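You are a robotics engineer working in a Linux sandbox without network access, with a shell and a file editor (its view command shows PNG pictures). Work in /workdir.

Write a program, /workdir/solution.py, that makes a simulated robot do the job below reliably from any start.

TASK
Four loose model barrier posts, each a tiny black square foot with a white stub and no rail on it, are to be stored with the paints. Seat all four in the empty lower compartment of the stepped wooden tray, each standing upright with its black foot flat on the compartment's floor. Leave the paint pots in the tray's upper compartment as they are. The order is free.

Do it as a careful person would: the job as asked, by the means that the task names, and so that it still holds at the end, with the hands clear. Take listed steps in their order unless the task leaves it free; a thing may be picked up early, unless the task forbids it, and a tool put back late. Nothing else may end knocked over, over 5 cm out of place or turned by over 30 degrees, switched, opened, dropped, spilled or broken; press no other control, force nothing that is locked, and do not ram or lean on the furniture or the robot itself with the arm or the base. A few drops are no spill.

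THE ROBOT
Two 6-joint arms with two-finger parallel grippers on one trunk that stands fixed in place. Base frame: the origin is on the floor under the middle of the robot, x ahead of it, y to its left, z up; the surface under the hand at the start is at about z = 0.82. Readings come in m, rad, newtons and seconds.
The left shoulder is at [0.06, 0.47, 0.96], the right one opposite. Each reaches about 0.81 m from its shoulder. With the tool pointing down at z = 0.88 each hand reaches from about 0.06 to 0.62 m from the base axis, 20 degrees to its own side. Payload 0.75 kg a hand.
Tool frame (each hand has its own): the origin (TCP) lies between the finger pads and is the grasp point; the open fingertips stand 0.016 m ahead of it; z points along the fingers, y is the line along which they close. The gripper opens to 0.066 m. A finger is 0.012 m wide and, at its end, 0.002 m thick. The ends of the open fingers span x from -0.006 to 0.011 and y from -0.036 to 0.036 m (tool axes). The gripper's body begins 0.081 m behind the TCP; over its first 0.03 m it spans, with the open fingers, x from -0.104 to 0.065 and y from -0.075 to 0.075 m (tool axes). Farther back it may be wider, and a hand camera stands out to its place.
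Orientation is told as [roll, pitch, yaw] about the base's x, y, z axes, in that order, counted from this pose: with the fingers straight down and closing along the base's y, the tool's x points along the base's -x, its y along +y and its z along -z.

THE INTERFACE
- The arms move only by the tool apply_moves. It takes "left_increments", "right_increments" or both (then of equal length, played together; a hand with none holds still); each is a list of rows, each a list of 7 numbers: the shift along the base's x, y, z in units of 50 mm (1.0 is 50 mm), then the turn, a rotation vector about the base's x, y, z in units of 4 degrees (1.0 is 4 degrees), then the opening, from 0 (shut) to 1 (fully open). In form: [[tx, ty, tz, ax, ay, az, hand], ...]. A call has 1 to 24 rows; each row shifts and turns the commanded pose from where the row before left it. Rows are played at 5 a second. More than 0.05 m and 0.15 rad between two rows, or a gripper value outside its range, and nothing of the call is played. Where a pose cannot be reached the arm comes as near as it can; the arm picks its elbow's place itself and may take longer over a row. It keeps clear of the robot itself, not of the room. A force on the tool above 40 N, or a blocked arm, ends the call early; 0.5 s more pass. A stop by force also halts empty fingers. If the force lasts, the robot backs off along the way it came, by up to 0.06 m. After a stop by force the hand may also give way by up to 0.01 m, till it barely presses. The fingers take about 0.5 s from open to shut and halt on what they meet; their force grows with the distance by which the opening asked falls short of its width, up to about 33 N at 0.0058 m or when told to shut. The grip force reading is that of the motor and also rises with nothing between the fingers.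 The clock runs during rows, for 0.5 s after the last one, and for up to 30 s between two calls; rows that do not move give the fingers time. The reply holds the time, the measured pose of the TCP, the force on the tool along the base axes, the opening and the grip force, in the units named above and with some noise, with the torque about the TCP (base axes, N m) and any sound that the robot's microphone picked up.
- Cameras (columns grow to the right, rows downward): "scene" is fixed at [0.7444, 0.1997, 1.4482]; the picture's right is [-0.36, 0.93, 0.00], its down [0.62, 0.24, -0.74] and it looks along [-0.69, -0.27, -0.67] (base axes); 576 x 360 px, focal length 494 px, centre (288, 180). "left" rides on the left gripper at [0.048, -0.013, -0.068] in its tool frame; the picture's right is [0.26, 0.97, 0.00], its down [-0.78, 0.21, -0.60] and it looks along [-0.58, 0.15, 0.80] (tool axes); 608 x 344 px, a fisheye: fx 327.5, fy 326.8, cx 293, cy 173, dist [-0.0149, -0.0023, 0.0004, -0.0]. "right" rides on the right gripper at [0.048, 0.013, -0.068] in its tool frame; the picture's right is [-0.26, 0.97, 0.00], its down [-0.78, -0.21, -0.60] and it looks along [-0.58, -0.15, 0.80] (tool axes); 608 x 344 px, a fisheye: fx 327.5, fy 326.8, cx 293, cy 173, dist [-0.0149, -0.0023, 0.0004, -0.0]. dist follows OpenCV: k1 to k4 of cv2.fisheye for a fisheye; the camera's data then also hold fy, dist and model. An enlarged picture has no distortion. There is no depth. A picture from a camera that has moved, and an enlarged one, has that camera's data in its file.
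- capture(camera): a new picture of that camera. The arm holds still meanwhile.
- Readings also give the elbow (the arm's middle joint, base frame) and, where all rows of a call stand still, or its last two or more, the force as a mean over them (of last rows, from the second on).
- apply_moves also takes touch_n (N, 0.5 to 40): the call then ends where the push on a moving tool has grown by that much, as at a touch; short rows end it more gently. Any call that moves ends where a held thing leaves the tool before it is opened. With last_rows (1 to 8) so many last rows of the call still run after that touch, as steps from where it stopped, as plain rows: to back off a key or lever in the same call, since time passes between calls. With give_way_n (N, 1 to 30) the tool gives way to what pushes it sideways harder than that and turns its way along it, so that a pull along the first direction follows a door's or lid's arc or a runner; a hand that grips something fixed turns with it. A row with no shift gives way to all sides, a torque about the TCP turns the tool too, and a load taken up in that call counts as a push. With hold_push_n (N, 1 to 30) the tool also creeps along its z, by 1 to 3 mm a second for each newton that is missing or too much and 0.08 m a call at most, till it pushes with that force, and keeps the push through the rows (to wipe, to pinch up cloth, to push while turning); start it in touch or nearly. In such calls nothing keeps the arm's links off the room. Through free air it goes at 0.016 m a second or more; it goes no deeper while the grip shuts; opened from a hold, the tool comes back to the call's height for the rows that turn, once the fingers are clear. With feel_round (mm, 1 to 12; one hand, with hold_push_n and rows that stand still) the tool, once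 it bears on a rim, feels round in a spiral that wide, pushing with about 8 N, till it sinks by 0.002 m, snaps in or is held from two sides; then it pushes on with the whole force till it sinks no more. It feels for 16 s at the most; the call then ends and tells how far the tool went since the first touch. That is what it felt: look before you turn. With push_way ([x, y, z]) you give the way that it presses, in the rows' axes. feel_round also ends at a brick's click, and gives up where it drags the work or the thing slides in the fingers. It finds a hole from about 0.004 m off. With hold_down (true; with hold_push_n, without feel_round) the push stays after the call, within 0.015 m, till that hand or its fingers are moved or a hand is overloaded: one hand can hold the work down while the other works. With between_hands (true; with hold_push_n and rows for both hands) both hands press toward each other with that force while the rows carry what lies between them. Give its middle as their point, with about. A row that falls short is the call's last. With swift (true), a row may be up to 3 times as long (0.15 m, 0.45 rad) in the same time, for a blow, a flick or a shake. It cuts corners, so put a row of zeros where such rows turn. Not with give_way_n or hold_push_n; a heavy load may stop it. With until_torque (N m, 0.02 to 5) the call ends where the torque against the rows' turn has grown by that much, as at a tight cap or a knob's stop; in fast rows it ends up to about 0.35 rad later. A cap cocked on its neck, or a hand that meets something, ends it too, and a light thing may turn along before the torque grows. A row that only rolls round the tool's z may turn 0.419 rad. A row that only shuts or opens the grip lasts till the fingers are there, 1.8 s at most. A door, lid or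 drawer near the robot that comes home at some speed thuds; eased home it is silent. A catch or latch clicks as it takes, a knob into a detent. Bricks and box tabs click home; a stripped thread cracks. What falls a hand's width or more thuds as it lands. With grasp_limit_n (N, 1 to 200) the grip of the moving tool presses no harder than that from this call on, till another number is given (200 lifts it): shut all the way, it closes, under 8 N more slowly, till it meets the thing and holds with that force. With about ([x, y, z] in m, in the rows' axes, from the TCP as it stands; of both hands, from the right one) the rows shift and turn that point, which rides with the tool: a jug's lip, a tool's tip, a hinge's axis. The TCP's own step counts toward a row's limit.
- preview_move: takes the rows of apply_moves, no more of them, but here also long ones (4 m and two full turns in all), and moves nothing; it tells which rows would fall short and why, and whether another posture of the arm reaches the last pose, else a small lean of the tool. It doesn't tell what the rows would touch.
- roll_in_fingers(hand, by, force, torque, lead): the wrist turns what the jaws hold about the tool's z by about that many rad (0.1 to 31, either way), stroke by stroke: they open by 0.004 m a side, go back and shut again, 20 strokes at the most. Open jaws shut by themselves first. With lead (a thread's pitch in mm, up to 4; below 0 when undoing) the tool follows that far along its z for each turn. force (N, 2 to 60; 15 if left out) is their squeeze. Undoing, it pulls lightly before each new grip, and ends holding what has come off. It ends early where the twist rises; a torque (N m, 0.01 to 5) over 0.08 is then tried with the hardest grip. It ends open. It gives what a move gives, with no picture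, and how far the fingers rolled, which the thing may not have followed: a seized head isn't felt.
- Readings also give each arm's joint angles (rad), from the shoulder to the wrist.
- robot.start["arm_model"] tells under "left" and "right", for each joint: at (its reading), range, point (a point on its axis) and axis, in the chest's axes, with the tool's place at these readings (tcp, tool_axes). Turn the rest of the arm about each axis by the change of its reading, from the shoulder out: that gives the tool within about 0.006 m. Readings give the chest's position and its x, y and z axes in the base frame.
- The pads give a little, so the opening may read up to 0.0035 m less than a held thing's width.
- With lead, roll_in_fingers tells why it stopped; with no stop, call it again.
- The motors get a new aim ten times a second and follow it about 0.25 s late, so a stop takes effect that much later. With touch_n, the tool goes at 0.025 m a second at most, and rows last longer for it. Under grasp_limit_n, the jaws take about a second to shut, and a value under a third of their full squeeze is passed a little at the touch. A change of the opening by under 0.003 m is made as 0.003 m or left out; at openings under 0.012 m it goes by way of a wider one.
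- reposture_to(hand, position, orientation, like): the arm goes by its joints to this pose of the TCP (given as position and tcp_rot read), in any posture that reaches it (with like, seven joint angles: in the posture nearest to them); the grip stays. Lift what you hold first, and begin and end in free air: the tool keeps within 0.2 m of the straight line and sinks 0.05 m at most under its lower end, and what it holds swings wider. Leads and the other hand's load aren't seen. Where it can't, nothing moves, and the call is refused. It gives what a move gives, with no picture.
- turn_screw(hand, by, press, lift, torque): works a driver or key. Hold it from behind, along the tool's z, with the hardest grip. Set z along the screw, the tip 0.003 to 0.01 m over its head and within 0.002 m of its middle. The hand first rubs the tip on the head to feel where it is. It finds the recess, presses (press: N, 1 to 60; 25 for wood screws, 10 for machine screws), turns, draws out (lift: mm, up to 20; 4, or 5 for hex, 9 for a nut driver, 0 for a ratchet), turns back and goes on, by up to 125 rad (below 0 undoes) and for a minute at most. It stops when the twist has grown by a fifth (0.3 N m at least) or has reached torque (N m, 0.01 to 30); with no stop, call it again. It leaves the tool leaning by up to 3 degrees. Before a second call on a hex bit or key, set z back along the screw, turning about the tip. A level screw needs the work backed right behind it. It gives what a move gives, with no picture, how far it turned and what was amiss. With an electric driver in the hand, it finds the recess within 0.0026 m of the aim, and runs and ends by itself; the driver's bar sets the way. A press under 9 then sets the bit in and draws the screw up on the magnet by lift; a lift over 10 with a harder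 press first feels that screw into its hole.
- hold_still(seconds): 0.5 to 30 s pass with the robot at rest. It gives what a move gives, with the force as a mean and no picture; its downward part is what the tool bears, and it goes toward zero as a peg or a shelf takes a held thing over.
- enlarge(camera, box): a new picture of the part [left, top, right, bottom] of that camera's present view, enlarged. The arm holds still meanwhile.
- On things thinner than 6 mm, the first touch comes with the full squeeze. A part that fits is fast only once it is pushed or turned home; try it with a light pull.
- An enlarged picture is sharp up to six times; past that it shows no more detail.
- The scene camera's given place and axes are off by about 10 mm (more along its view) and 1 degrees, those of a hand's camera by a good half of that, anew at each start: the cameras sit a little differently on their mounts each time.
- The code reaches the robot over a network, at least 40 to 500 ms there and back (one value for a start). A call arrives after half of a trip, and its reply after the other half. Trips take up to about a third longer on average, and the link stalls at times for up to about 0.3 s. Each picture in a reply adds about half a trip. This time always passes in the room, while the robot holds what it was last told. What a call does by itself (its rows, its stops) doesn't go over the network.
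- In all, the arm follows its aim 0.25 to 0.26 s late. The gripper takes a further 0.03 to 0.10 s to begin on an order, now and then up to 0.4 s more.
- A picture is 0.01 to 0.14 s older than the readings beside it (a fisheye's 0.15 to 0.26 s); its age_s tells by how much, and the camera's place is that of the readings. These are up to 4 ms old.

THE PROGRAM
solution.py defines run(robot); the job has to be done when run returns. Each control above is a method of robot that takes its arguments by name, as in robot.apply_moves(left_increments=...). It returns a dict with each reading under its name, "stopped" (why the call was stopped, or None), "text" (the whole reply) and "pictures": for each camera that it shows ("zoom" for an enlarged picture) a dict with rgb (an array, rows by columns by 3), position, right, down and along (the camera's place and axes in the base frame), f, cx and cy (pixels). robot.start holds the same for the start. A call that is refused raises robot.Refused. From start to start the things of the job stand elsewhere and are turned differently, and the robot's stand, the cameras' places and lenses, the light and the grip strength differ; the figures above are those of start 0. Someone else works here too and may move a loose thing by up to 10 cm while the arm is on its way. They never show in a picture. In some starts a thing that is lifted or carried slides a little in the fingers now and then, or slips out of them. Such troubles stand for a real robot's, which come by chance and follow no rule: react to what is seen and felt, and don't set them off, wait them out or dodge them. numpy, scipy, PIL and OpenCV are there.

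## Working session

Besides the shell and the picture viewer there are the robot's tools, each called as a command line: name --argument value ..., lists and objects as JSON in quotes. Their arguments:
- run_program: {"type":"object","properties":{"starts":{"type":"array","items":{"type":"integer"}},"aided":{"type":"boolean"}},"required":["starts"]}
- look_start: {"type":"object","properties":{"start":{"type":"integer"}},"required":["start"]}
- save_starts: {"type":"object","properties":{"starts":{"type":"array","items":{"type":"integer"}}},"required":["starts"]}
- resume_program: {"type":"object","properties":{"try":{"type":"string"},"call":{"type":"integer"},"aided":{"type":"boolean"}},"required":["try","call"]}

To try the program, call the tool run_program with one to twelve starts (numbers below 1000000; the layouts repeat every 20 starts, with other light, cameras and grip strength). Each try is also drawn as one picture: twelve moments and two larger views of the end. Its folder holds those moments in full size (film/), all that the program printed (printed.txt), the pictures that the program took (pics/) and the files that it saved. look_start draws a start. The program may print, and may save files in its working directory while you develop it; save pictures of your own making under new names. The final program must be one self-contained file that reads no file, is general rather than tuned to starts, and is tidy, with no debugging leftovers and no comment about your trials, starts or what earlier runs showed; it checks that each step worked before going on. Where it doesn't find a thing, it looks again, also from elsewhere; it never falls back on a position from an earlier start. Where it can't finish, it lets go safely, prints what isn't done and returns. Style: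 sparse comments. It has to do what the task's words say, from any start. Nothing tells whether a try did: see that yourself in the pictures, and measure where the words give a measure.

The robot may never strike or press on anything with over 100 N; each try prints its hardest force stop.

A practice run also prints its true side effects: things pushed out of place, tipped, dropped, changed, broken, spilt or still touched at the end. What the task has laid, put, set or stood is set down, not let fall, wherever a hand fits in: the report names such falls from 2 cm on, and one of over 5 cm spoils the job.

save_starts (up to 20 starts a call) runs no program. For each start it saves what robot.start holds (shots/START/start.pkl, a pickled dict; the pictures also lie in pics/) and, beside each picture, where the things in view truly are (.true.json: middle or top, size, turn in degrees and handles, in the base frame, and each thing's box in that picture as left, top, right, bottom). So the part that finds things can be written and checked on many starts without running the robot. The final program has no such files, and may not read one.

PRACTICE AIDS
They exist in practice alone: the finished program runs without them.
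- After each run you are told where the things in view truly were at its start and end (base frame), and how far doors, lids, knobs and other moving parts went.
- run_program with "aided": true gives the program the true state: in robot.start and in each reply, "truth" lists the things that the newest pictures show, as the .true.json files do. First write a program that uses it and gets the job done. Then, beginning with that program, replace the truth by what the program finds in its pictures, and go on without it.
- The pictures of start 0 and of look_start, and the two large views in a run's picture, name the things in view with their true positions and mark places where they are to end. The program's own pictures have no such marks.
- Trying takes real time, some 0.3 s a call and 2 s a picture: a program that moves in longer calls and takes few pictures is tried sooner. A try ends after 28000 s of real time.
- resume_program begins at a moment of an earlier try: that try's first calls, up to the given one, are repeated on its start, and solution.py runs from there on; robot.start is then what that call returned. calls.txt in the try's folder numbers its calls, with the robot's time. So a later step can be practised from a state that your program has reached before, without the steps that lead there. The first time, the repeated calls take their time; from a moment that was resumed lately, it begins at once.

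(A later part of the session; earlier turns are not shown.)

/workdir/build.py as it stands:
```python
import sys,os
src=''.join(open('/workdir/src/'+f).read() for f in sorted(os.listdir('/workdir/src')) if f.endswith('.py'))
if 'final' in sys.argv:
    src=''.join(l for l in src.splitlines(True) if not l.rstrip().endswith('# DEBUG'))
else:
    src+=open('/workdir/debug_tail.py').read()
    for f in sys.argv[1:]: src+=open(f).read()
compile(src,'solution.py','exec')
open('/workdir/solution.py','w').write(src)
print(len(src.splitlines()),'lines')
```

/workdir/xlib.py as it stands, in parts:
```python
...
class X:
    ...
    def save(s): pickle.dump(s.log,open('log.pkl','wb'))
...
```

run_program --starts '[210,211,212,213,214,215,216,217,218,219]' --aided false

```text
start 210: the program ran to its end; ended at 573 s after 242 calls; force stops 0; side effects: none; picture: runs/021_start210/film.png
truly, at the start (base frame, m): barrier post middle [0.34, 0.146, 0.829], turned -149.0 degrees; paint rack front row top [0.424, 0.0, 0.824], turned -90.0 degrees; barrier post middle [0.303, -0.013, 0.829], turned 9.0 degrees; barrier post middle [0.318, 0.09, 0.829], turned 74.0 degrees; barrier post middle [0.456, -0.189, 0.829], turned 91.0 degrees; yellow ochre pot lid middle [0.478, 0.104, 0.908], turned -100.0 degrees; yellow ochre paint pot middle [0.477, 0.104, 0.885], turned -100.0 degrees; dusty sand pot lid middle [0.478, -0.104, 0.908], turned -102.0 degrees; red oxide pot lid middle [0.478, 0.052, 0.908], turned -93.0 degrees; slate blue pot lid middle [0.478, -0.052, 0.908], turned -79.0 degrees; dusty sand paint pot middle [0.477, -0.104, 0.885], turned -102.0 degrees; red oxide paint pot middle [0.477, 0.052, 0.885], turned -93.0 degrees; slate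 blue paint pot middle [0.477, -0.052, 0.885], turned -79.0 degrees; moss green pot lid middle [0.478, 0.0, 0.908], turned -86.0 degrees; moss green paint pot middle [0.477, 0.0, 0.885], turned -86.0 degrees; paint rack middle [0.45, 0.0, 0.852], turned -90.0 degrees
truly, at the end (base frame, m): barrier post middle [0.423, 0.088, 0.834], turned -179.0 degrees; paint rack front row top [0.425, 0.0, 0.824], turned -90.0 degrees; barrier post middle [0.425, 0.037, 0.834], turned 0.0 degrees; barrier post middle [0.425, -0.089, 0.834], turned 0.0 degrees; barrier post middle [0.424, -0.036, 0.834], turned 1.0 degrees; diorama base board middle [0.36, 0.48, 0.824], turned -90.0 degrees; ruler middle [0.53, 0.48, 0.821], turned -90.0 degrees; yellow ochre pot lid middle [0.478, 0.104, 0.908], turned -100.0 degrees; dusty sand pot lid middle [0.478, -0.104, 0.908], turned -102.0 degrees; yellow ochre paint pot middle [0.478, 0.104, 0.885], turned -100.0 degrees; dusty sand paint pot middle [0.478, -0.104, 0.885], turned -102.0 degrees; sanding block middle [0.58, 0.26, 0.835], turned 0.0 degrees
Looking again: the post is not seen between the fingers.
Looking again: a post has moved.
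All four posts stand in the tray's lower compartment.

start 211: the program ran to its end; ended at 356 s after 142 calls; force stops 0; side effects: none; picture: runs/021_start211/film.png
truly, at the start (base frame, m): barrier post middle [0.388, 0.223, 0.829], turned -16.0 degrees; paint rack front row top [0.474, 0.0, 0.824], turned -90.0 degrees; barrier post middle [0.358, 0.134, 0.829], turned 79.0 degrees; barrier post middle [0.306, -0.095, 0.829], turned -107.0 degrees; barrier post middle [0.427, -0.223, 0.829], turned -41.0 degrees; dusty sand pot lid middle [0.528, -0.104, 0.908], turned -102.0 degrees; slate blue pot lid middle [0.528, -0.052, 0.908], turned -79.0 degrees; moss green pot lid middle [0.528, 0.0, 0.908], turned -86.0 degrees; yellow ochre pot lid middle [0.528, 0.104, 0.908], turned -100.0 degrees; dusty sand paint pot middle [0.527, -0.104, 0.885], turned -102.0 degrees; slate blue paint pot middle [0.527, -0.052, 0.885], turned -79.0 degrees; red oxide pot lid middle [0.528, 0.052, 0.908], turned -93.0 degrees; moss green paint pot middle [0.527, 0.0, 0.885], turned -86.0 degrees; yellow ochre paint pot middle [0.527, 0.104, 0.885], turned -100.0 degrees; red oxide paint pot middle [0.527, 0.052, 0.885], turned -93.0 degrees; paint rack middle [0.5, 0.0, 0.852], turned -90.0 degrees
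truly, at the end (base frame, m): barrier post middle [0.475, 0.039, 0.834], turned 180.0 degrees; paint rack front row top [0.475, 0.0, 0.824], turned -90.0 degrees; barrier post middle [0.473, 0.09, 0.834], turned -1.0 degrees; barrier post middle [0.474, -0.09, 0.834], turned 180.0 degrees; barrier post middle [0.474, -0.049, 0.834], turned 0.0 degrees; diorama base board middle [0.41, 0.48, 0.824], turned -90.0 degrees; ruler middle [0.58, 0.48, 0.821], turned -90.0 degrees; yellow ochre pot lid middle [0.528, 0.104, 0.908], turned -100.0 degrees
All four posts stand in the tray's lower compartment.

start 212: the program ran to its end; ended at 472 s after 178 calls; force stops 0; side effects: none; picture: runs/021_start212/film.png
truly, at the start (base frame, m): barrier post middle [0.332, 0.145, 0.829], turned -62.0 degrees; paint rack front row top [0.374, -0.05, 0.824], turned -90.0 degrees; barrier post middle [0.203, -0.081, 0.829], turned 47.0 degrees; barrier post middle [0.309, -0.065, 0.829], turned -117.0 degrees; barrier post middle [0.294, -0.272, 0.829], turned -172.0 degrees; yellow ochre pot lid middle [0.428, 0.054, 0.908], turned -100.0 degrees; red oxide pot lid middle [0.428, 0.002, 0.908], turned -93.0 degrees; yellow ochre paint pot middle [0.428, 0.054, 0.885], turned -100.0 degrees; red oxide paint pot middle [0.428, 0.002, 0.885], turned -93.0 degrees; moss green pot lid middle [0.427, -0.05, 0.908], turned -86.0 degrees; moss green paint pot middle [0.427, -0.05, 0.885], turned -86.0 degrees; slate blue pot lid middle [0.427, -0.102, 0.908], turned -79.0 degrees; dusty sand pot lid middle [0.427, -0.154, 0.908], turned -102.0 degrees; paint rack middle [0.4, -0.05, 0.852], turned -90.0 degrees; slate blue paint pot middle [0.427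, -0.102, 0.885], turned -79.0 degrees; dusty sand paint pot middle [0.427, -0.154, 0.885], turned -102.0 degrees
truly, at the end (base frame, m): barrier post middle [0.374, 0.038, 0.834], turned 0.0 degrees; paint rack front row top [0.375, -0.05, 0.824], turned -90.0 degrees; barrier post middle [0.374, -0.003, 0.834], turned 180.0 degrees; barrier post middle [0.374, -0.089, 0.834], turned -179.0 degrees; barrier post middle [0.374, -0.138, 0.834], turned -180.0 degrees; diorama base board middle [0.31, 0.43, 0.824], turned -90.0 degrees; ruler middle [0.48, 0.43, 0.821], turned -90.0 degrees; dusty sand pot lid middle [0.427, -0.154, 0.908], turned -102.0 degrees; dusty sand paint pot middle [0.427, -0.154, 0.885], turned -102.0 degrees; slate blue pot lid middle [0.427, -0.102, 0.908], turned -79.0 degrees; slate blue paint pot middle [0.427, -0.102, 0.885], turned -79.0 degrees; sanding block middle [0.53, 0.21, 0.835], turned 0.0 degrees; glued barrier rail middle [0.59, -0.391, 0.836], turned -106.0 degrees; glued barrier post middle [0.58, -0.459, 0.832], turned -100.0 degrees; yellow ochre pot lid middle [0.428, 0.054, 0.908], turned -100.0 degrees; moss green pot lid middle [0.428, -0.05, 0.908], turned -86.0 degrees
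truly, parts that move: drying box power key slides from 0 (shut) to 2 (open) mm: -0 at the start, -0 to -0 on the way, -0 at the end; drying box door turns from 0 (shut) to 110 (open) degrees: 0 at the start, 0 to 0 on the way, 0 at the end
All four posts stand in the tray's lower compartment.

start 213: the program ran to its end; ended at 388 s after 160 calls; force stops 0; side effects: none; picture: runs/021_start213/film.png
truly, at the start (base frame, m): barrier post middle [0.28, 0.009, 0.829], turned -32.0 degrees; paint rack front row top [0.424, 0.0, 0.824], turned -90.0 degrees; barrier post middle [0.356, 0.084, 0.829], turned 148.0 degrees; barrier post middle [0.333, 0.019, 0.829], turned -5.0 degrees; barrier post middle [0.349, -0.117, 0.829], turned -143.0 degrees; yellow ochre pot lid middle [0.478, 0.104, 0.908], turned -100.0 degrees; red oxide pot lid middle [0.478, 0.052, 0.908], turned -93.0 degrees; yellow ochre paint pot middle [0.478, 0.104, 0.885], turned -100.0 degrees; red oxide paint pot middle [0.478, 0.052, 0.885], turned -93.0 degrees; moss green pot lid middle [0.478, 0.0, 0.908], turned -86.0 degrees; dusty sand pot lid middle [0.477, -0.104, 0.908], turned -102.0 degrees; moss green paint pot middle [0.477, 0.0, 0.885], turned -86.0 degrees; slate blue pot lid middle [0.477, -0.052, 0.908], turned -79.0 degrees; dusty sand paint pot middle [0.477, -0.104, 0.885], turned -102.0 degrees; slate blue paint pot middle [0.477, -0.052, 0.885], turned -79.0 degrees; paint rack middle [0.45, 0.0, 0.852], turned -90.0 degrees
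truly, at the end (base frame, m): barrier post middle [0.424, -0.039, 0.834], turned 180.0 degrees; paint rack front row top [0.425, 0.0, 0.824], turned -90.0 degrees; barrier post middle [0.422, 0.038, 0.834], turned -180.0 degrees; barrier post middle [0.424, 0.088, 0.834], turned 0.0 degrees; barrier post middle [0.425, -0.089, 0.834], turned -180.0 degrees; diorama base board middle [0.36, 0.48, 0.824], turned -90.0 degrees; ruler middle [0.53, 0.48, 0.821], turned -90.0 degrees; dusty sand pot lid middle [0.477, -0.104, 0.908], turned -102.0 degrees; dusty sand paint pot middle [0.477, -0.104, 0.885], turned -102.0 degrees; yellow ochre pot lid middle [0.478, 0.104, 0.908], turned -100.0 degrees; yellow ochre paint pot middle [0.478, 0.104, 0.885], turned -100.0 degrees; sanding block middle [0.58, 0.26, 0.835], turned 0.0 degrees; slate blue pot lid middle [0.477, -0.052, 0.908], turned -79.0 degrees; slate blue paint pot middle [0.477, -0.052, 0.885], turned -79.0 degrees
Looking again: a post is not where it was expected.
All four posts stand in the tray's lower compartment.

start 214: the program ran to its end; ended at 423 s after 166 calls; force stops 0; side effects: none; picture: runs/021_start214/film.png
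truly, at the start (base frame, m): barrier post middle [0.316, 0.234, 0.829], turned 65.0 degrees; paint rack front row top [0.474, 0.0, 0.824], turned -90.0 degrees; barrier post middle [0.328, 0.122, 0.829], turned 119.0 degrees; barrier post middle [0.399, -0.189, 0.829], turned -40.0 degrees; barrier post middle [0.376, -0.235, 0.829], turned -94.0 degrees; yellow ochre pot lid middle [0.528, 0.104, 0.908], turned -100.0 degrees; red oxide pot lid middle [0.528, 0.052, 0.908], turned -93.0 degrees; yellow ochre paint pot middle [0.528, 0.104, 0.885], turned -100.0 degrees; red oxide paint pot middle [0.528, 0.052, 0.885], turned -93.0 degrees; moss green pot lid middle [0.528, 0.0, 0.908], turned -86.0 degrees; dusty sand pot lid middle [0.527, -0.104, 0.908], turned -102.0 degrees; slate blue pot lid middle [0.527, -0.052, 0.908], turned -79.0 degrees; moss green paint pot middle [0.527, 0.0, 0.885], turned -86.0 degrees; dusty sand paint pot middle [0.527, -0.104, 0.885], turned -102.0 degrees; slate blue paint pot middle [0.527, -0.052, 0.885], turned -79.0 degrees; paint rack middle [0.5, 0.0, 0.852], turned -90.0 degrees
truly, at the end (base frame, m): barrier post middle [0.476, 0.038, 0.834], turned 0.0 degrees; paint rack front row top [0.474, 0.0, 0.824], turned -90.0 degrees; barrier post middle [0.474, 0.089, 0.834], turned -180.0 degrees; barrier post middle [0.476, -0.088, 0.834], turned -180.0 degrees; barrier post middle [0.473, -0.049, 0.834], turned 0.0 degrees; diorama base board middle [0.41, 0.48, 0.824], turned -90.0 degrees; ruler middle [0.58, 0.48, 0.821], turned -90.0 degrees; dusty sand pot lid middle [0.527, -0.104, 0.908], turned -102.0 degrees; yellow ochre pot lid middle [0.527, 0.104, 0.908], turned -100.0 degrees; dusty sand paint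 pot middle [0.527, -0.104, 0.885], turned -102.0 degrees
Looking again: a post is not where it was expected.
All four posts stand in the tray's lower compartment.

start 215: the program ran to its end; ended at 297 s after 133 calls; force stops 0; side effects: none; picture: runs/021_start215/film.png
truly, at the start (base frame, m): barrier post middle [0.366, 0.242, 0.829], turned 169.0 degrees; paint rack front row top [0.475, 0.05, 0.824], turned -90.0 degrees; barrier post middle [0.329, 0.212, 0.829], turned -101.0 degrees; barrier post middle [0.388, 0.099, 0.829], turned 91.0 degrees; barrier post middle [0.372, -0.24, 0.829], turned -93.0 degrees; yellow ochre pot lid middle [0.528, 0.154, 0.908], turned -100.0 degrees; yellow ochre paint pot middle [0.528, 0.154, 0.885], turned -100.0 degrees; red oxide pot lid middle [0.528, 0.102, 0.908], turned -93.0 degrees; red oxide paint pot middle [0.528, 0.102, 0.885], turned -93.0 degrees; dusty sand pot lid middle [0.527, -0.054, 0.908], turned -102.0 degrees; slate blue pot lid middle [0.527, -0.002, 0.908], turned -79.0 degrees; moss green pot lid middle [0.528, 0.05, 0.908], turned -86.0 degrees; dusty sand paint pot middle [0.527, -0.054, 0.885], turned -102.0 degrees; slate blue paint pot middle [0.527, -0.002, 0.885], turned -79.0 degrees; moss green paint pot middle [0.528, 0.05, 0.885], turned -86.0 degrees; sanding block middle [0.63, 0.31, 0.835], turned 0.0 degrees
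truly, at the end (base frame, m): barrier post middle [0.474, 0.046, 0.834], turned -180.0 degrees; paint rack front row top [0.474, 0.05, 0.824], turned -90.0 degrees; barrier post middle [0.474, 0.139, 0.834], turned 1.0 degrees; barrier post middle [0.475, 0.089, 0.834], turned -179.0 degrees; barrier post middle [0.474, -0.039, 0.834], turned -180.0 degrees; diorama base board middle [0.41, 0.53, 0.824], turned -90.0 degrees; yellow ochre pot lid middle [0.528, 0.154, 0.908], turned -100.0 degrees; yellow ochre paint pot middle [0.528, 0.154, 0.885], turned -100.0 degrees; ruler middle [0.58, 0.53, 0.821], turned -90.0 degrees; red oxide pot lid middle [0.527, 0.102, 0.908], turned -93.0 degrees
All four posts stand in the tray's lower compartment.

start 216: the program ran to its end; ended at 397 s after 163 calls; force stops 0; side effects: none; picture: runs/021_start216/film.png
truly, at the start (base frame, m): barrier post middle [0.207, 0.077, 0.829], turned -177.0 degrees; paint rack front row top [0.374, 0.05, 0.824], turned -90.0 degrees; barrier post middle [0.233, 0.036, 0.829], turned 137.0 degrees; barrier post middle [0.233, 0.139, 0.829], turned -177.0 degrees; barrier post middle [0.316, -0.162, 0.829], turned -141.0 degrees; dusty sand pot lid middle [0.428, -0.054, 0.908], turned -102.0 degrees; slate blue pot lid middle [0.428, -0.002, 0.908], turned -79.0 degrees; yellow ochre pot lid middle [0.428, 0.154, 0.908], turned -100.0 degrees; dusty sand paint pot middle [0.427, -0.054, 0.885], turned -102.0 degrees; red oxide pot lid middle [0.428, 0.102, 0.908], turned -93.0 degrees; slate blue paint pot middle [0.427, -0.002, 0.885], turned -79.0 degrees; yellow ochre paint pot middle [0.427, 0.154, 0.885], turned -100.0 degrees; moss green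 pot lid middle [0.428, 0.05, 0.908], turned -86.0 degrees; red oxide paint pot middle [0.427, 0.102, 0.885], turned -93.0 degrees; moss green paint pot middle [0.427, 0.05, 0.885], turned -86.0 degrees; paint rack middle [0.4, 0.05, 0.852], turned -90.0 degrees
truly, at the end (base frame, m): barrier post middle [0.375, 0.088, 0.834], turned -180.0 degrees; paint rack front row top [0.375, 0.05, 0.824], turned -90.0 degrees; barrier post middle [0.374, 0.012, 0.834], turned -179.0 degrees; barrier post middle [0.373, 0.138, 0.834], turned -1.0 degrees; barrier post middle [0.374, -0.039, 0.834], turned -179.0 degrees; diorama base board middle [0.31, 0.53, 0.824], turned -90.0 degrees; yellow ochre pot lid middle [0.428, 0.154, 0.908], turned -100.0 degrees; yellow ochre paint pot middle [0.428, 0.154, 0.885], turned -100.0 degrees; ruler middle [0.48, 0.53, 0.821], turned -90.0 degrees; sanding block middle [0.53, 0.31, 0.835], turned 0.0 degrees; red oxide pot lid middle [0.428, 0.102, 0.908], turned -93.0 degrees; red oxide paint pot middle [0.428, 0.102, 0.885], turned -93.0 degrees; super glue cap middle [0.6, -0.535, 0.895], turned -105.0 degrees; moss green pot lid middle [0.428, 0.05, 0.908], turned -86.0 degrees; glued barrier post middle [0.58, -0.358, 0.832], turned -100.0 degrees; pigment dish middle [0.5, -0.64, 0.826], turned -90.0 degrees
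Looking again: a post is not where it was expected.
All four posts stand in the tray's lower compartment.

start 217: the program ran to its end; ended at 435 s after 163 calls; force stops 0; side effects: none; picture: runs/021_start217/film.png
truly, at the start (base frame, m): barrier post middle [0.38, 0.304, 0.829], turned 25.0 degrees; paint rack front row top [0.425, 0.05, 0.824], turned -90.0 degrees; barrier post middle [0.275, 0.193, 0.829], turned 177.0 degrees; barrier post middle [0.337, -0.135, 0.829], turned 77.0 degrees; barrier post middle [0.397, -0.177, 0.829], turned -79.0 degrees; dusty sand pot lid middle [0.477, -0.054, 0.908], turned -102.0 degrees; slate blue pot lid middle [0.477, -0.002, 0.908], turned -79.0 degrees; dusty sand paint pot middle [0.477, -0.054, 0.885], turned -102.0 degrees; slate blue paint pot middle [0.477, -0.002, 0.885], turned -79.0 degrees; moss green pot lid middle [0.478, 0.05, 0.908], turned -86.0 degrees; moss green paint pot middle [0.478, 0.05, 0.885], turned -86.0 degrees; red oxide pot lid middle [0.478, 0.102, 0.908], turned -93.0 degrees; paint rack middle [0.45, 0.05, 0.852], turned -90.0 degrees; red oxide paint pot middle [0.478, 0.102, 0.885], turned -93.0 degrees; yellow ochre pot lid middle [0.478, 0.154, 0.908], turned -100.0 degrees; yellow ochre paint pot middle [0.478, 0.154, 0.885], turned -100.0 degrees
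truly, at the end (base frame, m): barrier post middle [0.425, 0.139, 0.834], turned -179.0 degrees; paint rack front row top [0.425, 0.05, 0.824], turned -90.0 degrees; barrier post middle [0.423, 0.088, 0.834], turned -179.0 degrees; barrier post middle [0.425, -0.037, 0.834], turned -1.0 degrees; barrier post middle [0.424, 0.01, 0.834], turned -180.0 degrees; diorama base board middle [0.36, 0.53, 0.824], turned -90.0 degrees; yellow ochre pot lid middle [0.478, 0.154, 0.908], turned -100.0 degrees; yellow ochre paint pot middle [0.478, 0.154, 0.885], turned -100.0 degrees; ruler middle [0.53, 0.53, 0.821], turned -90.0 degrees; red oxide pot lid middle [0.478, 0.102, 0.908], turned -93.0 degrees; sanding block middle [0.58, 0.31, 0.835], turned 0.0 degrees; red oxide paint pot middle [0.478, 0.102, 0.885], turned -93.0 degrees; dusty sand pot lid middle [0.477, -0.054, 0.908], turned -102.0 degrees
Looking again: a post is not where it was expected.
All four posts stand in the tray's lower compartment.

start 218: the program ran to its end; ended at 299 s after 144 calls; force stops 0; side effects: none; picture: runs/021_start218/film.png
truly, at the start (base frame, m): barrier post middle [0.402, 0.253, 0.829], turned -43.0 degrees; paint rack front row top [0.474, 0.0, 0.824], turned -90.0 degrees; barrier post middle [0.333, 0.005, 0.829], turned -172.0 degrees; barrier post middle [0.352, -0.101, 0.829], turned -30.0 degrees; barrier post middle [0.405, -0.115, 0.829], turned -168.0 degrees; dusty sand pot lid middle [0.528, -0.104, 0.908], turned -102.0 degrees; dusty sand paint pot middle [0.527, -0.104, 0.885], turned -102.0 degrees; slate blue pot lid middle [0.528, -0.052, 0.908], turned -79.0 degrees; slate blue paint pot middle [0.527, -0.052, 0.885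], turned -79.0 degrees; moss green pot lid middle [0.528, 0.0, 0.908], turned -86.0 degrees; yellow ochre pot lid middle [0.528, 0.104, 0.908], turned -100.0 degrees; moss green paint pot middle [0.527, 0.0, 0.885], turned -86.0 degrees; red oxide pot lid middle [0.528, 0.052, 0.908], turned -93.0 degrees; yellow ochre paint pot middle [0.527, 0.104, 0.885], turned -100.0 degrees; red oxide paint pot middle [0.527, 0.052, 0.885], turned -93.0 degrees; paint rack middle [0.5, 0.0, 0.852], turned -90.0 degrees
truly, at the end (base frame, m): barrier post middle [0.474, 0.037, 0.834], turned 0.0 degrees; barrier post middle [0.476, 0.087, 0.834], turned -180.0 degrees; barrier post middle [0.473, -0.039, 0.834], turned 180.0 degrees; barrier post middle [0.476, -0.087, 0.834], turned 180.0 degrees; diorama base board middle [0.41, 0.48, 0.824], turned -90.0 degrees; ruler middle [0.58, 0.48, 0.821], turned -90.0 degrees; dusty sand pot lid middle [0.528, -0.104, 0.908], turned -102.0 degrees; yellow ochre pot lid middle [0.528, 0.104, 0.908], turned -100.0 degrees
All four posts stand in the tray's lower compartment.

start 219: the program ran to its end; ended at 404 s after 165 calls; force stops 0; side effects: none; picture: runs/021_start219/film.png
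truly, at the start (base frame, m): barrier post middle [0.39, -0.045, 0.829], turned 80.0 degrees; paint rack front row top [0.474, -0.05, 0.824], turned -90.0 degrees; barrier post middle [0.414, -0.104, 0.829], turned -158.0 degrees; barrier post middle [0.435, -0.218, 0.829], turned -11.0 degrees; barrier post middle [0.3, -0.205, 0.829], turned 105.0 degrees; dusty sand pot lid middle [0.527, -0.154, 0.908], turned -102.0 degrees; yellow ochre pot lid middle [0.528, 0.054, 0.908], turned -100.0 degrees; red oxide pot lid middle [0.528, 0.002, 0.908], turned -93.0 degrees; dusty sand paint pot middle [0.527, -0.154, 0.885], turned -102.0 degrees; moss green pot lid middle [0.527, -0.05, 0.908], turned -86.0 degrees; yellow ochre paint pot middle [0.528, 0.054, 0.885], turned -100.0 degrees; red oxide paint pot middle [0.528, 0.002, 0.885], turned -93.0 degrees; slate blue pot lid middle [0.527, -0.102, 0.908], turned -79.0 degrees; moss green paint pot middle [0.527, -0.05, 0.885], turned -86.0 degrees; slate blue paint pot middle [0.527, -0.102, 0.885], turned -79.0 degrees; paint rack middle [0.5, -0.05, 0.852], turned -90.0 degrees
truly, at the end (base frame, m): barrier post middle [0.474, 0.036, 0.834], turned 180.0 degrees; paint rack front row top [0.474, -0.05, 0.824], turned -90.0 degrees; barrier post middle [0.474, -0.04, 0.834], turned 180.0 degrees; barrier post middle [0.473, -0.088, 0.834], turned 0.0 degrees; barrier post middle [0.474, -0.139, 0.834], turned 180.0 degrees; diorama base board middle [0.41, 0.43, 0.824], turned -90.0 degrees; dusty sand pot lid middle [0.527, -0.154, 0.908], turned -102.0 degrees; ruler middle [0.58, 0.43, 0.821], turned -90.0 degrees; dusty sand paint pot middle [0.527, -0.154, 0.885], turned -102.0 degrees; slate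 blue pot lid middle [0.527, -0.102, 0.908], turned -79.0 degrees
Looking again: a post is not where it was expected.
All four posts stand in the tray's lower compartment.
```

View /workdir/runs/021_start210/film.png

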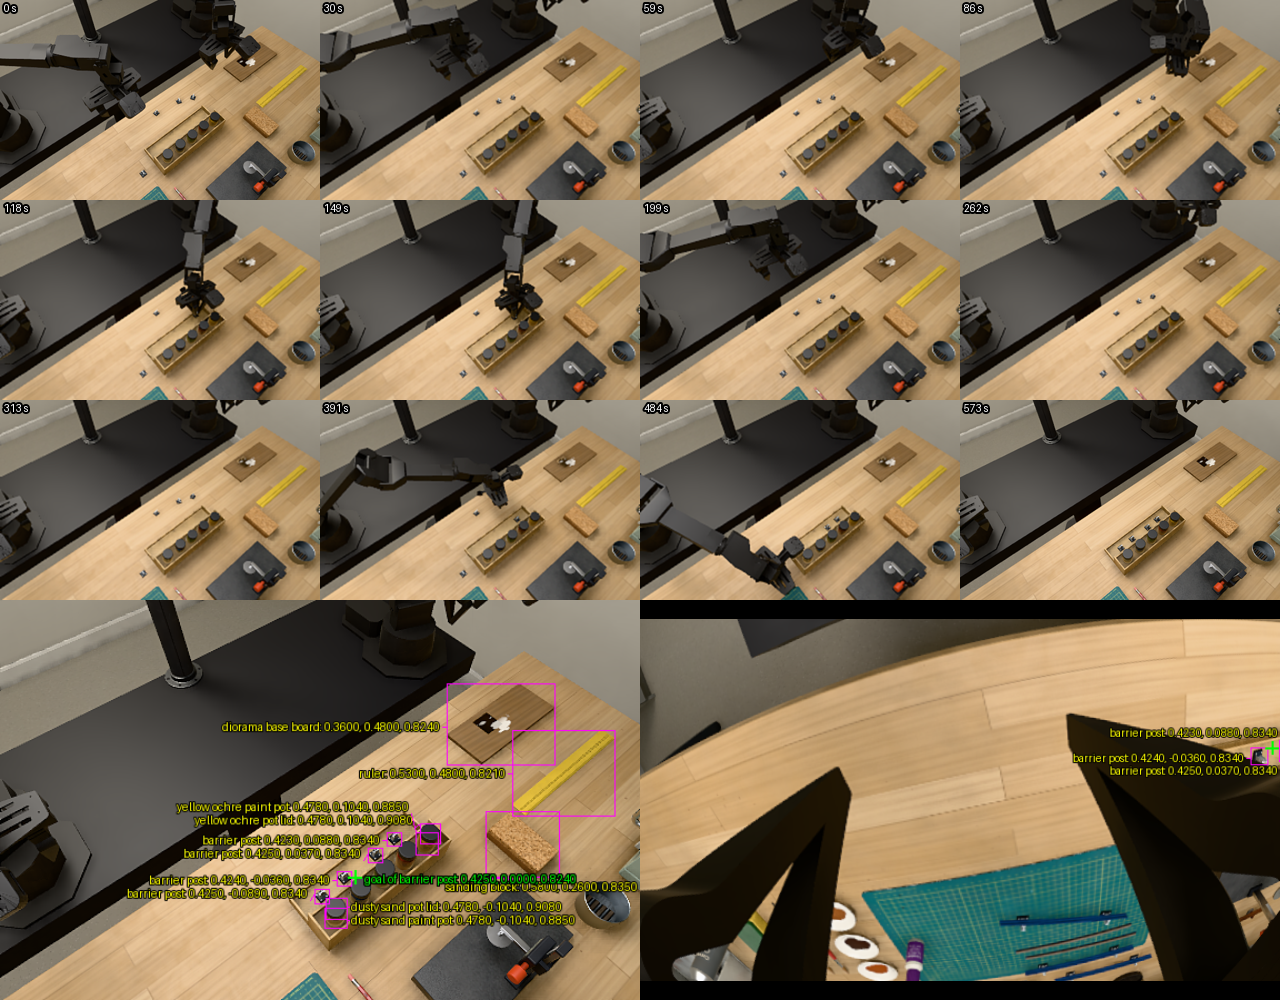

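```bash
cd /workdir && cp solution.py final_v1.py && ls runs/021_start210/pics | grep png | tr '\n' ' '; echo; cut -c1-150 runs/021_start210/calls.txt | head -150
```

```text
000_left.png 000_right.png 000_scene.png 003_scene.png 006_left.png 007_left.png 010_left.png 014_right.png 015_right.png 019_left.png 020_zoom.png 022_zoom.png 023_zoom.png 026_left.png 029_left.png 033_right.png 034_zoom.png 042_zoom.png 045_zoom.png 047_zoom.png 051_zoom.png 055_left.png 056_zoom.png 059_left.png 060_zoom.png 066_left.png 067_zoom.png 070_zoom.png 072_left.png 073_zoom.png 079_left.png 080_zoom.png 094_scene.png 098_left.png 100_left.png 104_right.png 107_left.png 108_zoom.png 110_zoom.png 113_right.png 114_zoom.png 116_zoom.png 122_zoom.png 128_scene.png 132_left.png 134_left.png 137_right.png 141_left.png 142_zoom.png 143_zoom.png 147_right.png 148_zoom.png 149_zoom.png 154_zoom.png 156_zoom.png 158_zoom.png 162_zoom.png 164_left.png 165_zoom.png 167_left.png 168_zoom.png 171_left.png 172_zoom.png 175_zoom.png 180_zoom.png 182_zoom.png 184_zoom.png 187_zoom.png 189_zoom.png 192_zoom.png 194_right.png 195_zoom.png 197_right.png 198_zoom.png 202_right.png 203_zoom.png 206_zoom.png 210_zoom.png 212_zoom.png 214_zoom.png 216_zoom.png 219_zoom.png 221_left.png 222_zoom.png 224_left.png 225_zoom.png 228_left.png 229_zoom.png 233_zoom.png 236_zoom.png 238_zoom.png 240_zoom.png 244_zoom.png 247_right.png 248_zoom.png 250_right.png 251_zoom.png 254_right.png 255_zoom.png 259_zoom.png 261_scene.png 264_left.png 266_left.png 270_right.png 274_left.png 275_zoom.png 276_zoom.png 279_right.png 280_zoom.png 281_zoom.png 
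1 2.3 s apply_moves
2 4.8 s apply_moves
3 5.0 s capture
4 17.5 s apply_moves
5 17.7 s capture
6 20.0 s capture
7 23.7 s apply_moves
8 23.9 s capture
9 27.3 s apply_moves
10 30.4 s apply_moves
11 30.5 s capture
12 30.9 s capture
13 36.6 s apply_moves
14 39.8 s apply_moves
15 40.0 s capture
16 45.8 s enlarge
17 47.3 s enlarge
18 48.8 s enlarge
19 51.8 s apply_moves
20 52.0 s capture
21 58.8 s apply_moves
22 59.0 s capture
23 64.8 s apply_moves
24 68.0 s apply_moves
25 68.2 s capture
26 74.0 s enlarge
27 77.8 s apply_moves
28 80.9 s apply_moves
29 86.4 s apply_moves
30 88.5 s apply_moves
31 88.7 s enlarge
32 93.9 s apply_moves
33 94.1 s enlarge
34 95.6 s apply_moves
35 95.8 s enlarge
36 98.1 s apply_moves
37 100.0 s apply_moves
38 100.2 s enlarge
39 107.8 s apply_moves
40 110.9 s apply_moves
41 111.1 s capture
42 113.4 s enlarge
43 117.9 s apply_moves
44 118.1 s capture
45 119.8 s enlarge
46 123.8 s apply_moves
47 124.9 s apply_moves
48 126.0 s apply_moves
49 127.1 s apply_moves
50 127.3 s capture
51 129.3 s enlarge
52 133.7 s apply_moves
53 133.9 s enlarge
54 135.7 s apply_moves
55 135.8 s capture
56 137.8 s enlarge
57 139.7 s apply_moves
58 140.8 s apply_moves
59 141.9 s apply_moves
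60 143.0 s apply_moves
61 143.2 s capture
62 145.0 s enlarge
63 148.6 s apply_moves
64 154.5 s apply_moves
65 158.5 s apply_moves
66 160.0 s apply_moves
67 161.7 s apply_moves
68 162.8 s apply_moves
69 164.3 s apply_moves
70 166.1 s apply_moves
71 171.6 s apply_moves
72 173.5 s apply_moves
73 173.7 s capture
74 186.4 s apply_moves
75 187.9 s apply_moves
76 188.1 s capture
77 192.1 s apply_moves
78 192.3 s capture
79 195.7 s apply_moves
80 198.8 s apply_moves
81 199.0 s capture
82 205.0 s apply_moves
83 207.5 s apply_moves
84 207.7 s capture
85 215.6 s enlarge
86 217.4 s enlarge
87 221.1 s apply_moves
88 224.4 s apply_moves
89 224.6 s capture
90 232.6 s enlarge
91 234.2 s enlarge
92 238.9 s apply_moves
93 242.2 s apply_moves
94 247.8 s apply_moves
95 249.9 s apply_moves
96 250.1 s enlarge
97 254.9 s apply_moves
98 256.6 s apply_moves
99 262.1 s apply_moves
100 264.2 s apply_moves
101 264.4 s capture
102 277.1 s apply_moves
103 278.6 s apply_moves
104 278.8 s capture
105 282.6 s apply_moves
106 282.8 s capture
107 286.3 s apply_moves
108 289.4 s apply_moves
109 289.6 s capture
110 295.2 s apply_moves
111 297.6 s apply_moves
112 297.8 s capture
113 307.8 s enlarge
114 309.3 s enlarge
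115 312.9 s apply_moves
116 316.2 s apply_moves
117 316.4 s capture
118 325.0 s enlarge
119 326.7 s enlarge
120 330.8 s apply_moves
121 334.1 s apply_moves
122 337.2 s apply_moves
123 337.4 s enlarge
124 342.5 s apply_moves
125 342.7 s enlarge
126 344.2 s apply_moves
127 344.4 s enlarge
128 346.5 s apply_moves
129 348.4 s apply_moves
130 348.5 s enlarge
131 352.2 s apply_moves
132 352.4 s capture
133 354.6 s enlarge
134 356.8 s apply_moves
135 356.9 s capture
136 357.3 s enlarge
137 359.2 s apply_moves
138 360.3 s apply_moves
139 360.5 s capture
140 360.8 s enlarge
141 362.6 s apply_moves
142 364.3 s apply_moves
143 364.4 s enlarge
144 369.0 s apply_moves
145 372.7 s apply_moves
146 377.3 s apply_moves
147 377.5 s enlarge
148 382.7 s apply_moves
149 382.9 s enlarge
150 386.7 s apply_moves
```

```bash
cd /workdir && python3 - <<'EOF'
from PIL import Image, ImageDraw
d='runs/021_start210/pics/'
names=['047_zoom','051_zoom','056_zoom','060_zoom','067_zoom','070_zoom','073_zoom','080_zoom','122_zoom','066_left','079_left','168_zoom']
W=400
im=Image.new('RGB',(W*4,W*3))
for i,n in enumerate(names):
    p=Image.open(d+n+'.png').convert('RGB'); p.thumbnail((W,W))
    ImageDraw.Draw(p).text((4,4),n,fill=(255,255,0))
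    im.paste(p,(i%4*W,i//4*W))
im.save('pics/show.png')
EOF
```

```text
(no output)
```

View /workdir/pics/show.png

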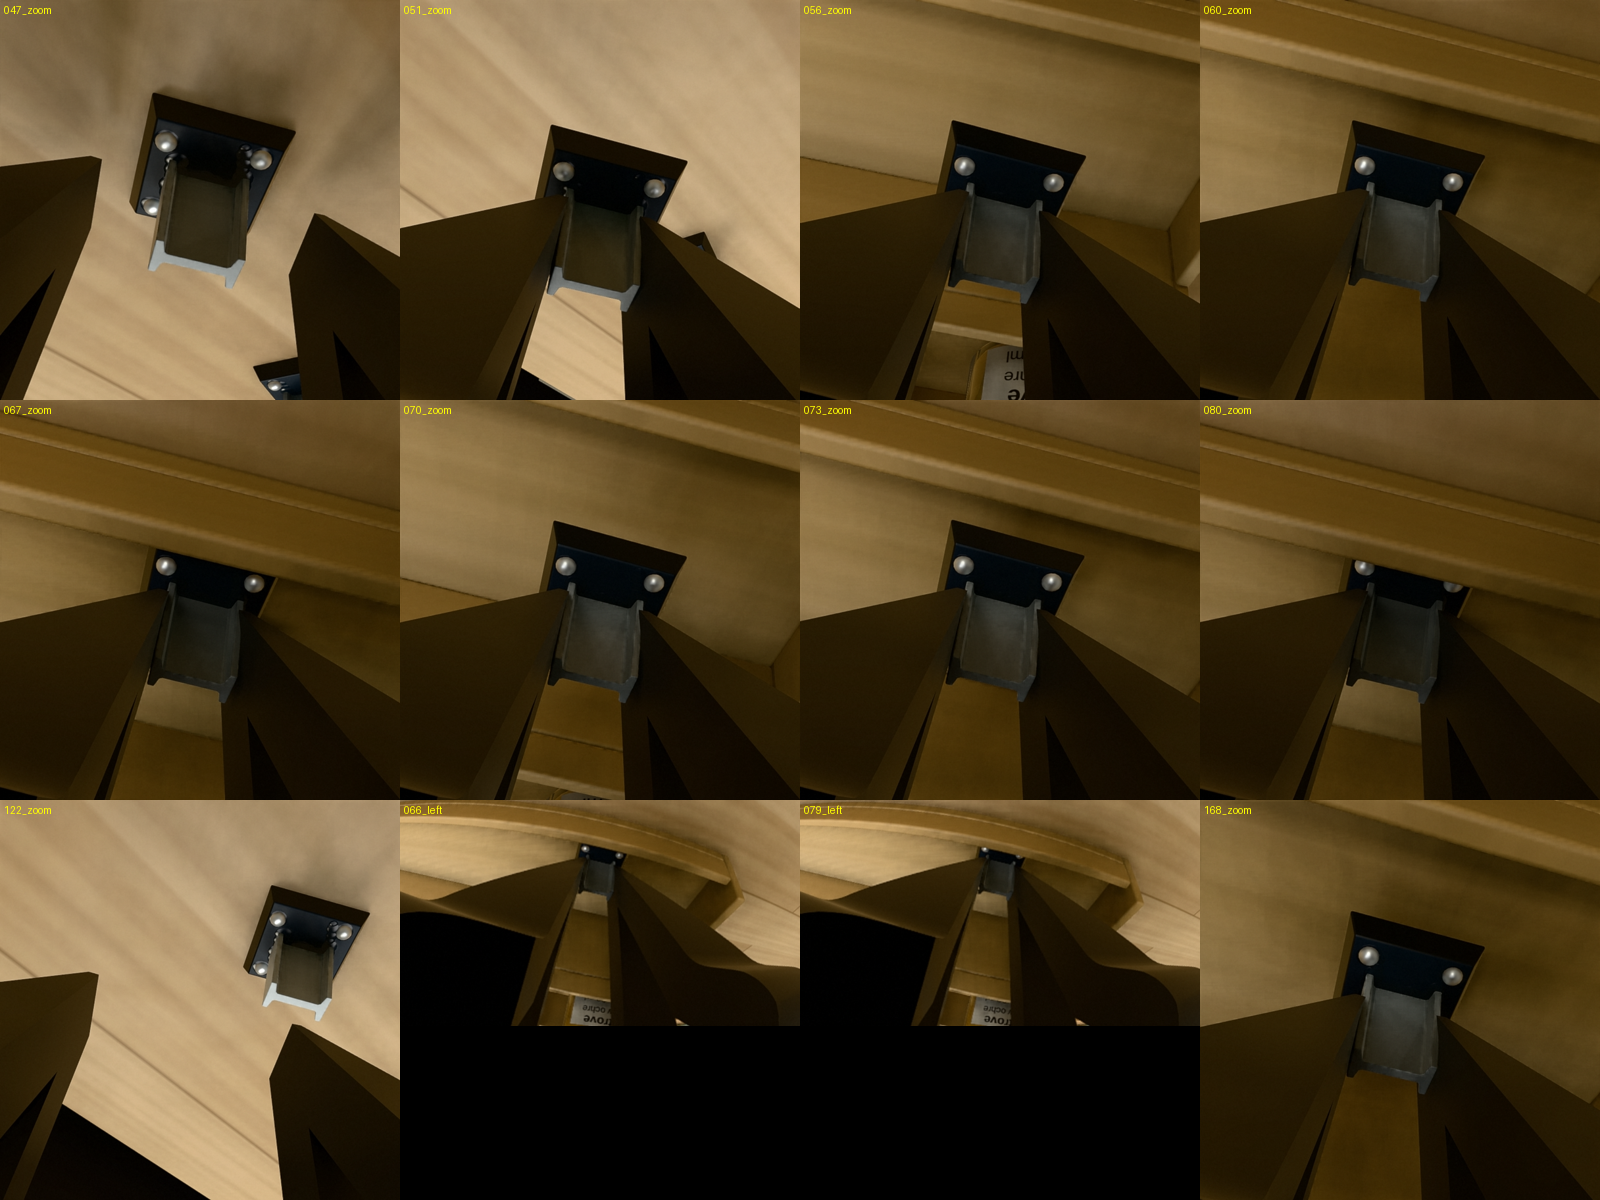

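```bash
cd /workdir && python3 build.py
```

```text
1230 lines
```

run_program --starts '[210]' --aided true

```text
start 210: the program ran to its end; ended at 451 s after 223 calls; force stops 0; side effects: none; picture: runs/022_start210/film.png
truly, at the start (base frame, m): barrier post middle [0.34, 0.146, 0.829], turned -149.0 degrees; paint rack front row top [0.424, 0.0, 0.824], turned -90.0 degrees; barrier post middle [0.303, -0.013, 0.829], turned 9.0 degrees; barrier post middle [0.318, 0.09, 0.829], turned 74.0 degrees; barrier post middle [0.456, -0.189, 0.829], turned 91.0 degrees; yellow ochre pot lid middle [0.478, 0.104, 0.908], turned -100.0 degrees; yellow ochre paint pot middle [0.477, 0.104, 0.885], turned -100.0 degrees; dusty sand pot lid middle [0.478, -0.104, 0.908], turned -102.0 degrees; red oxide pot lid middle [0.478, 0.052, 0.908], turned -93.0 degrees; slate blue pot lid middle [0.478, -0.052, 0.908], turned -79.0 degrees; dusty sand paint pot middle [0.477, -0.104, 0.885], turned -102.0 degrees; red oxide paint pot middle [0.477, 0.052, 0.885], turned -93.0 degrees; slate blue paint pot middle [0.477, -0.052, 0.885], turned -79.0 degrees; moss green pot lid middle [0.478, 0.0, 0.908], turned -86.0 degrees; moss green paint pot middle [0.477, 0.0, 0.885], turned -86.0 degrees; paint rack middle [0.45, 0.0, 0.852], turned -90.0 degrees
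truly, at the end (base frame, m): barrier post middle [0.424, 0.039, 0.834], turned 180.0 degrees; paint rack front row top [0.425, 0.0, 0.824], turned -90.0 degrees; barrier post middle [0.426, -0.086, 0.834], turned 0.0 degrees; barrier post middle [0.422, 0.086, 0.834], turned -1.0 degrees; barrier post middle [0.424, -0.038, 0.834], turned 0.0 degrees; diorama base board middle [0.36, 0.48, 0.824], turned -90.0 degrees; ruler middle [0.53, 0.48, 0.821], turned -90.0 degrees; yellow ochre pot lid middle [0.478, 0.104, 0.908], turned -100.0 degrees; dusty sand pot lid middle [0.478, -0.104, 0.908], turned -102.0 degrees; yellow ochre paint pot middle [0.478, 0.104, 0.885], turned -100.0 degrees; dusty sand paint pot middle [0.478, -0.104, 0.885], turned -102.0 degrees; sanding block middle [0.58, 0.26, 0.835], turned 0.0 degrees
Looking again: the post could not be set down level.
All four posts stand in the tray's lower compartment.
cpu 163
```

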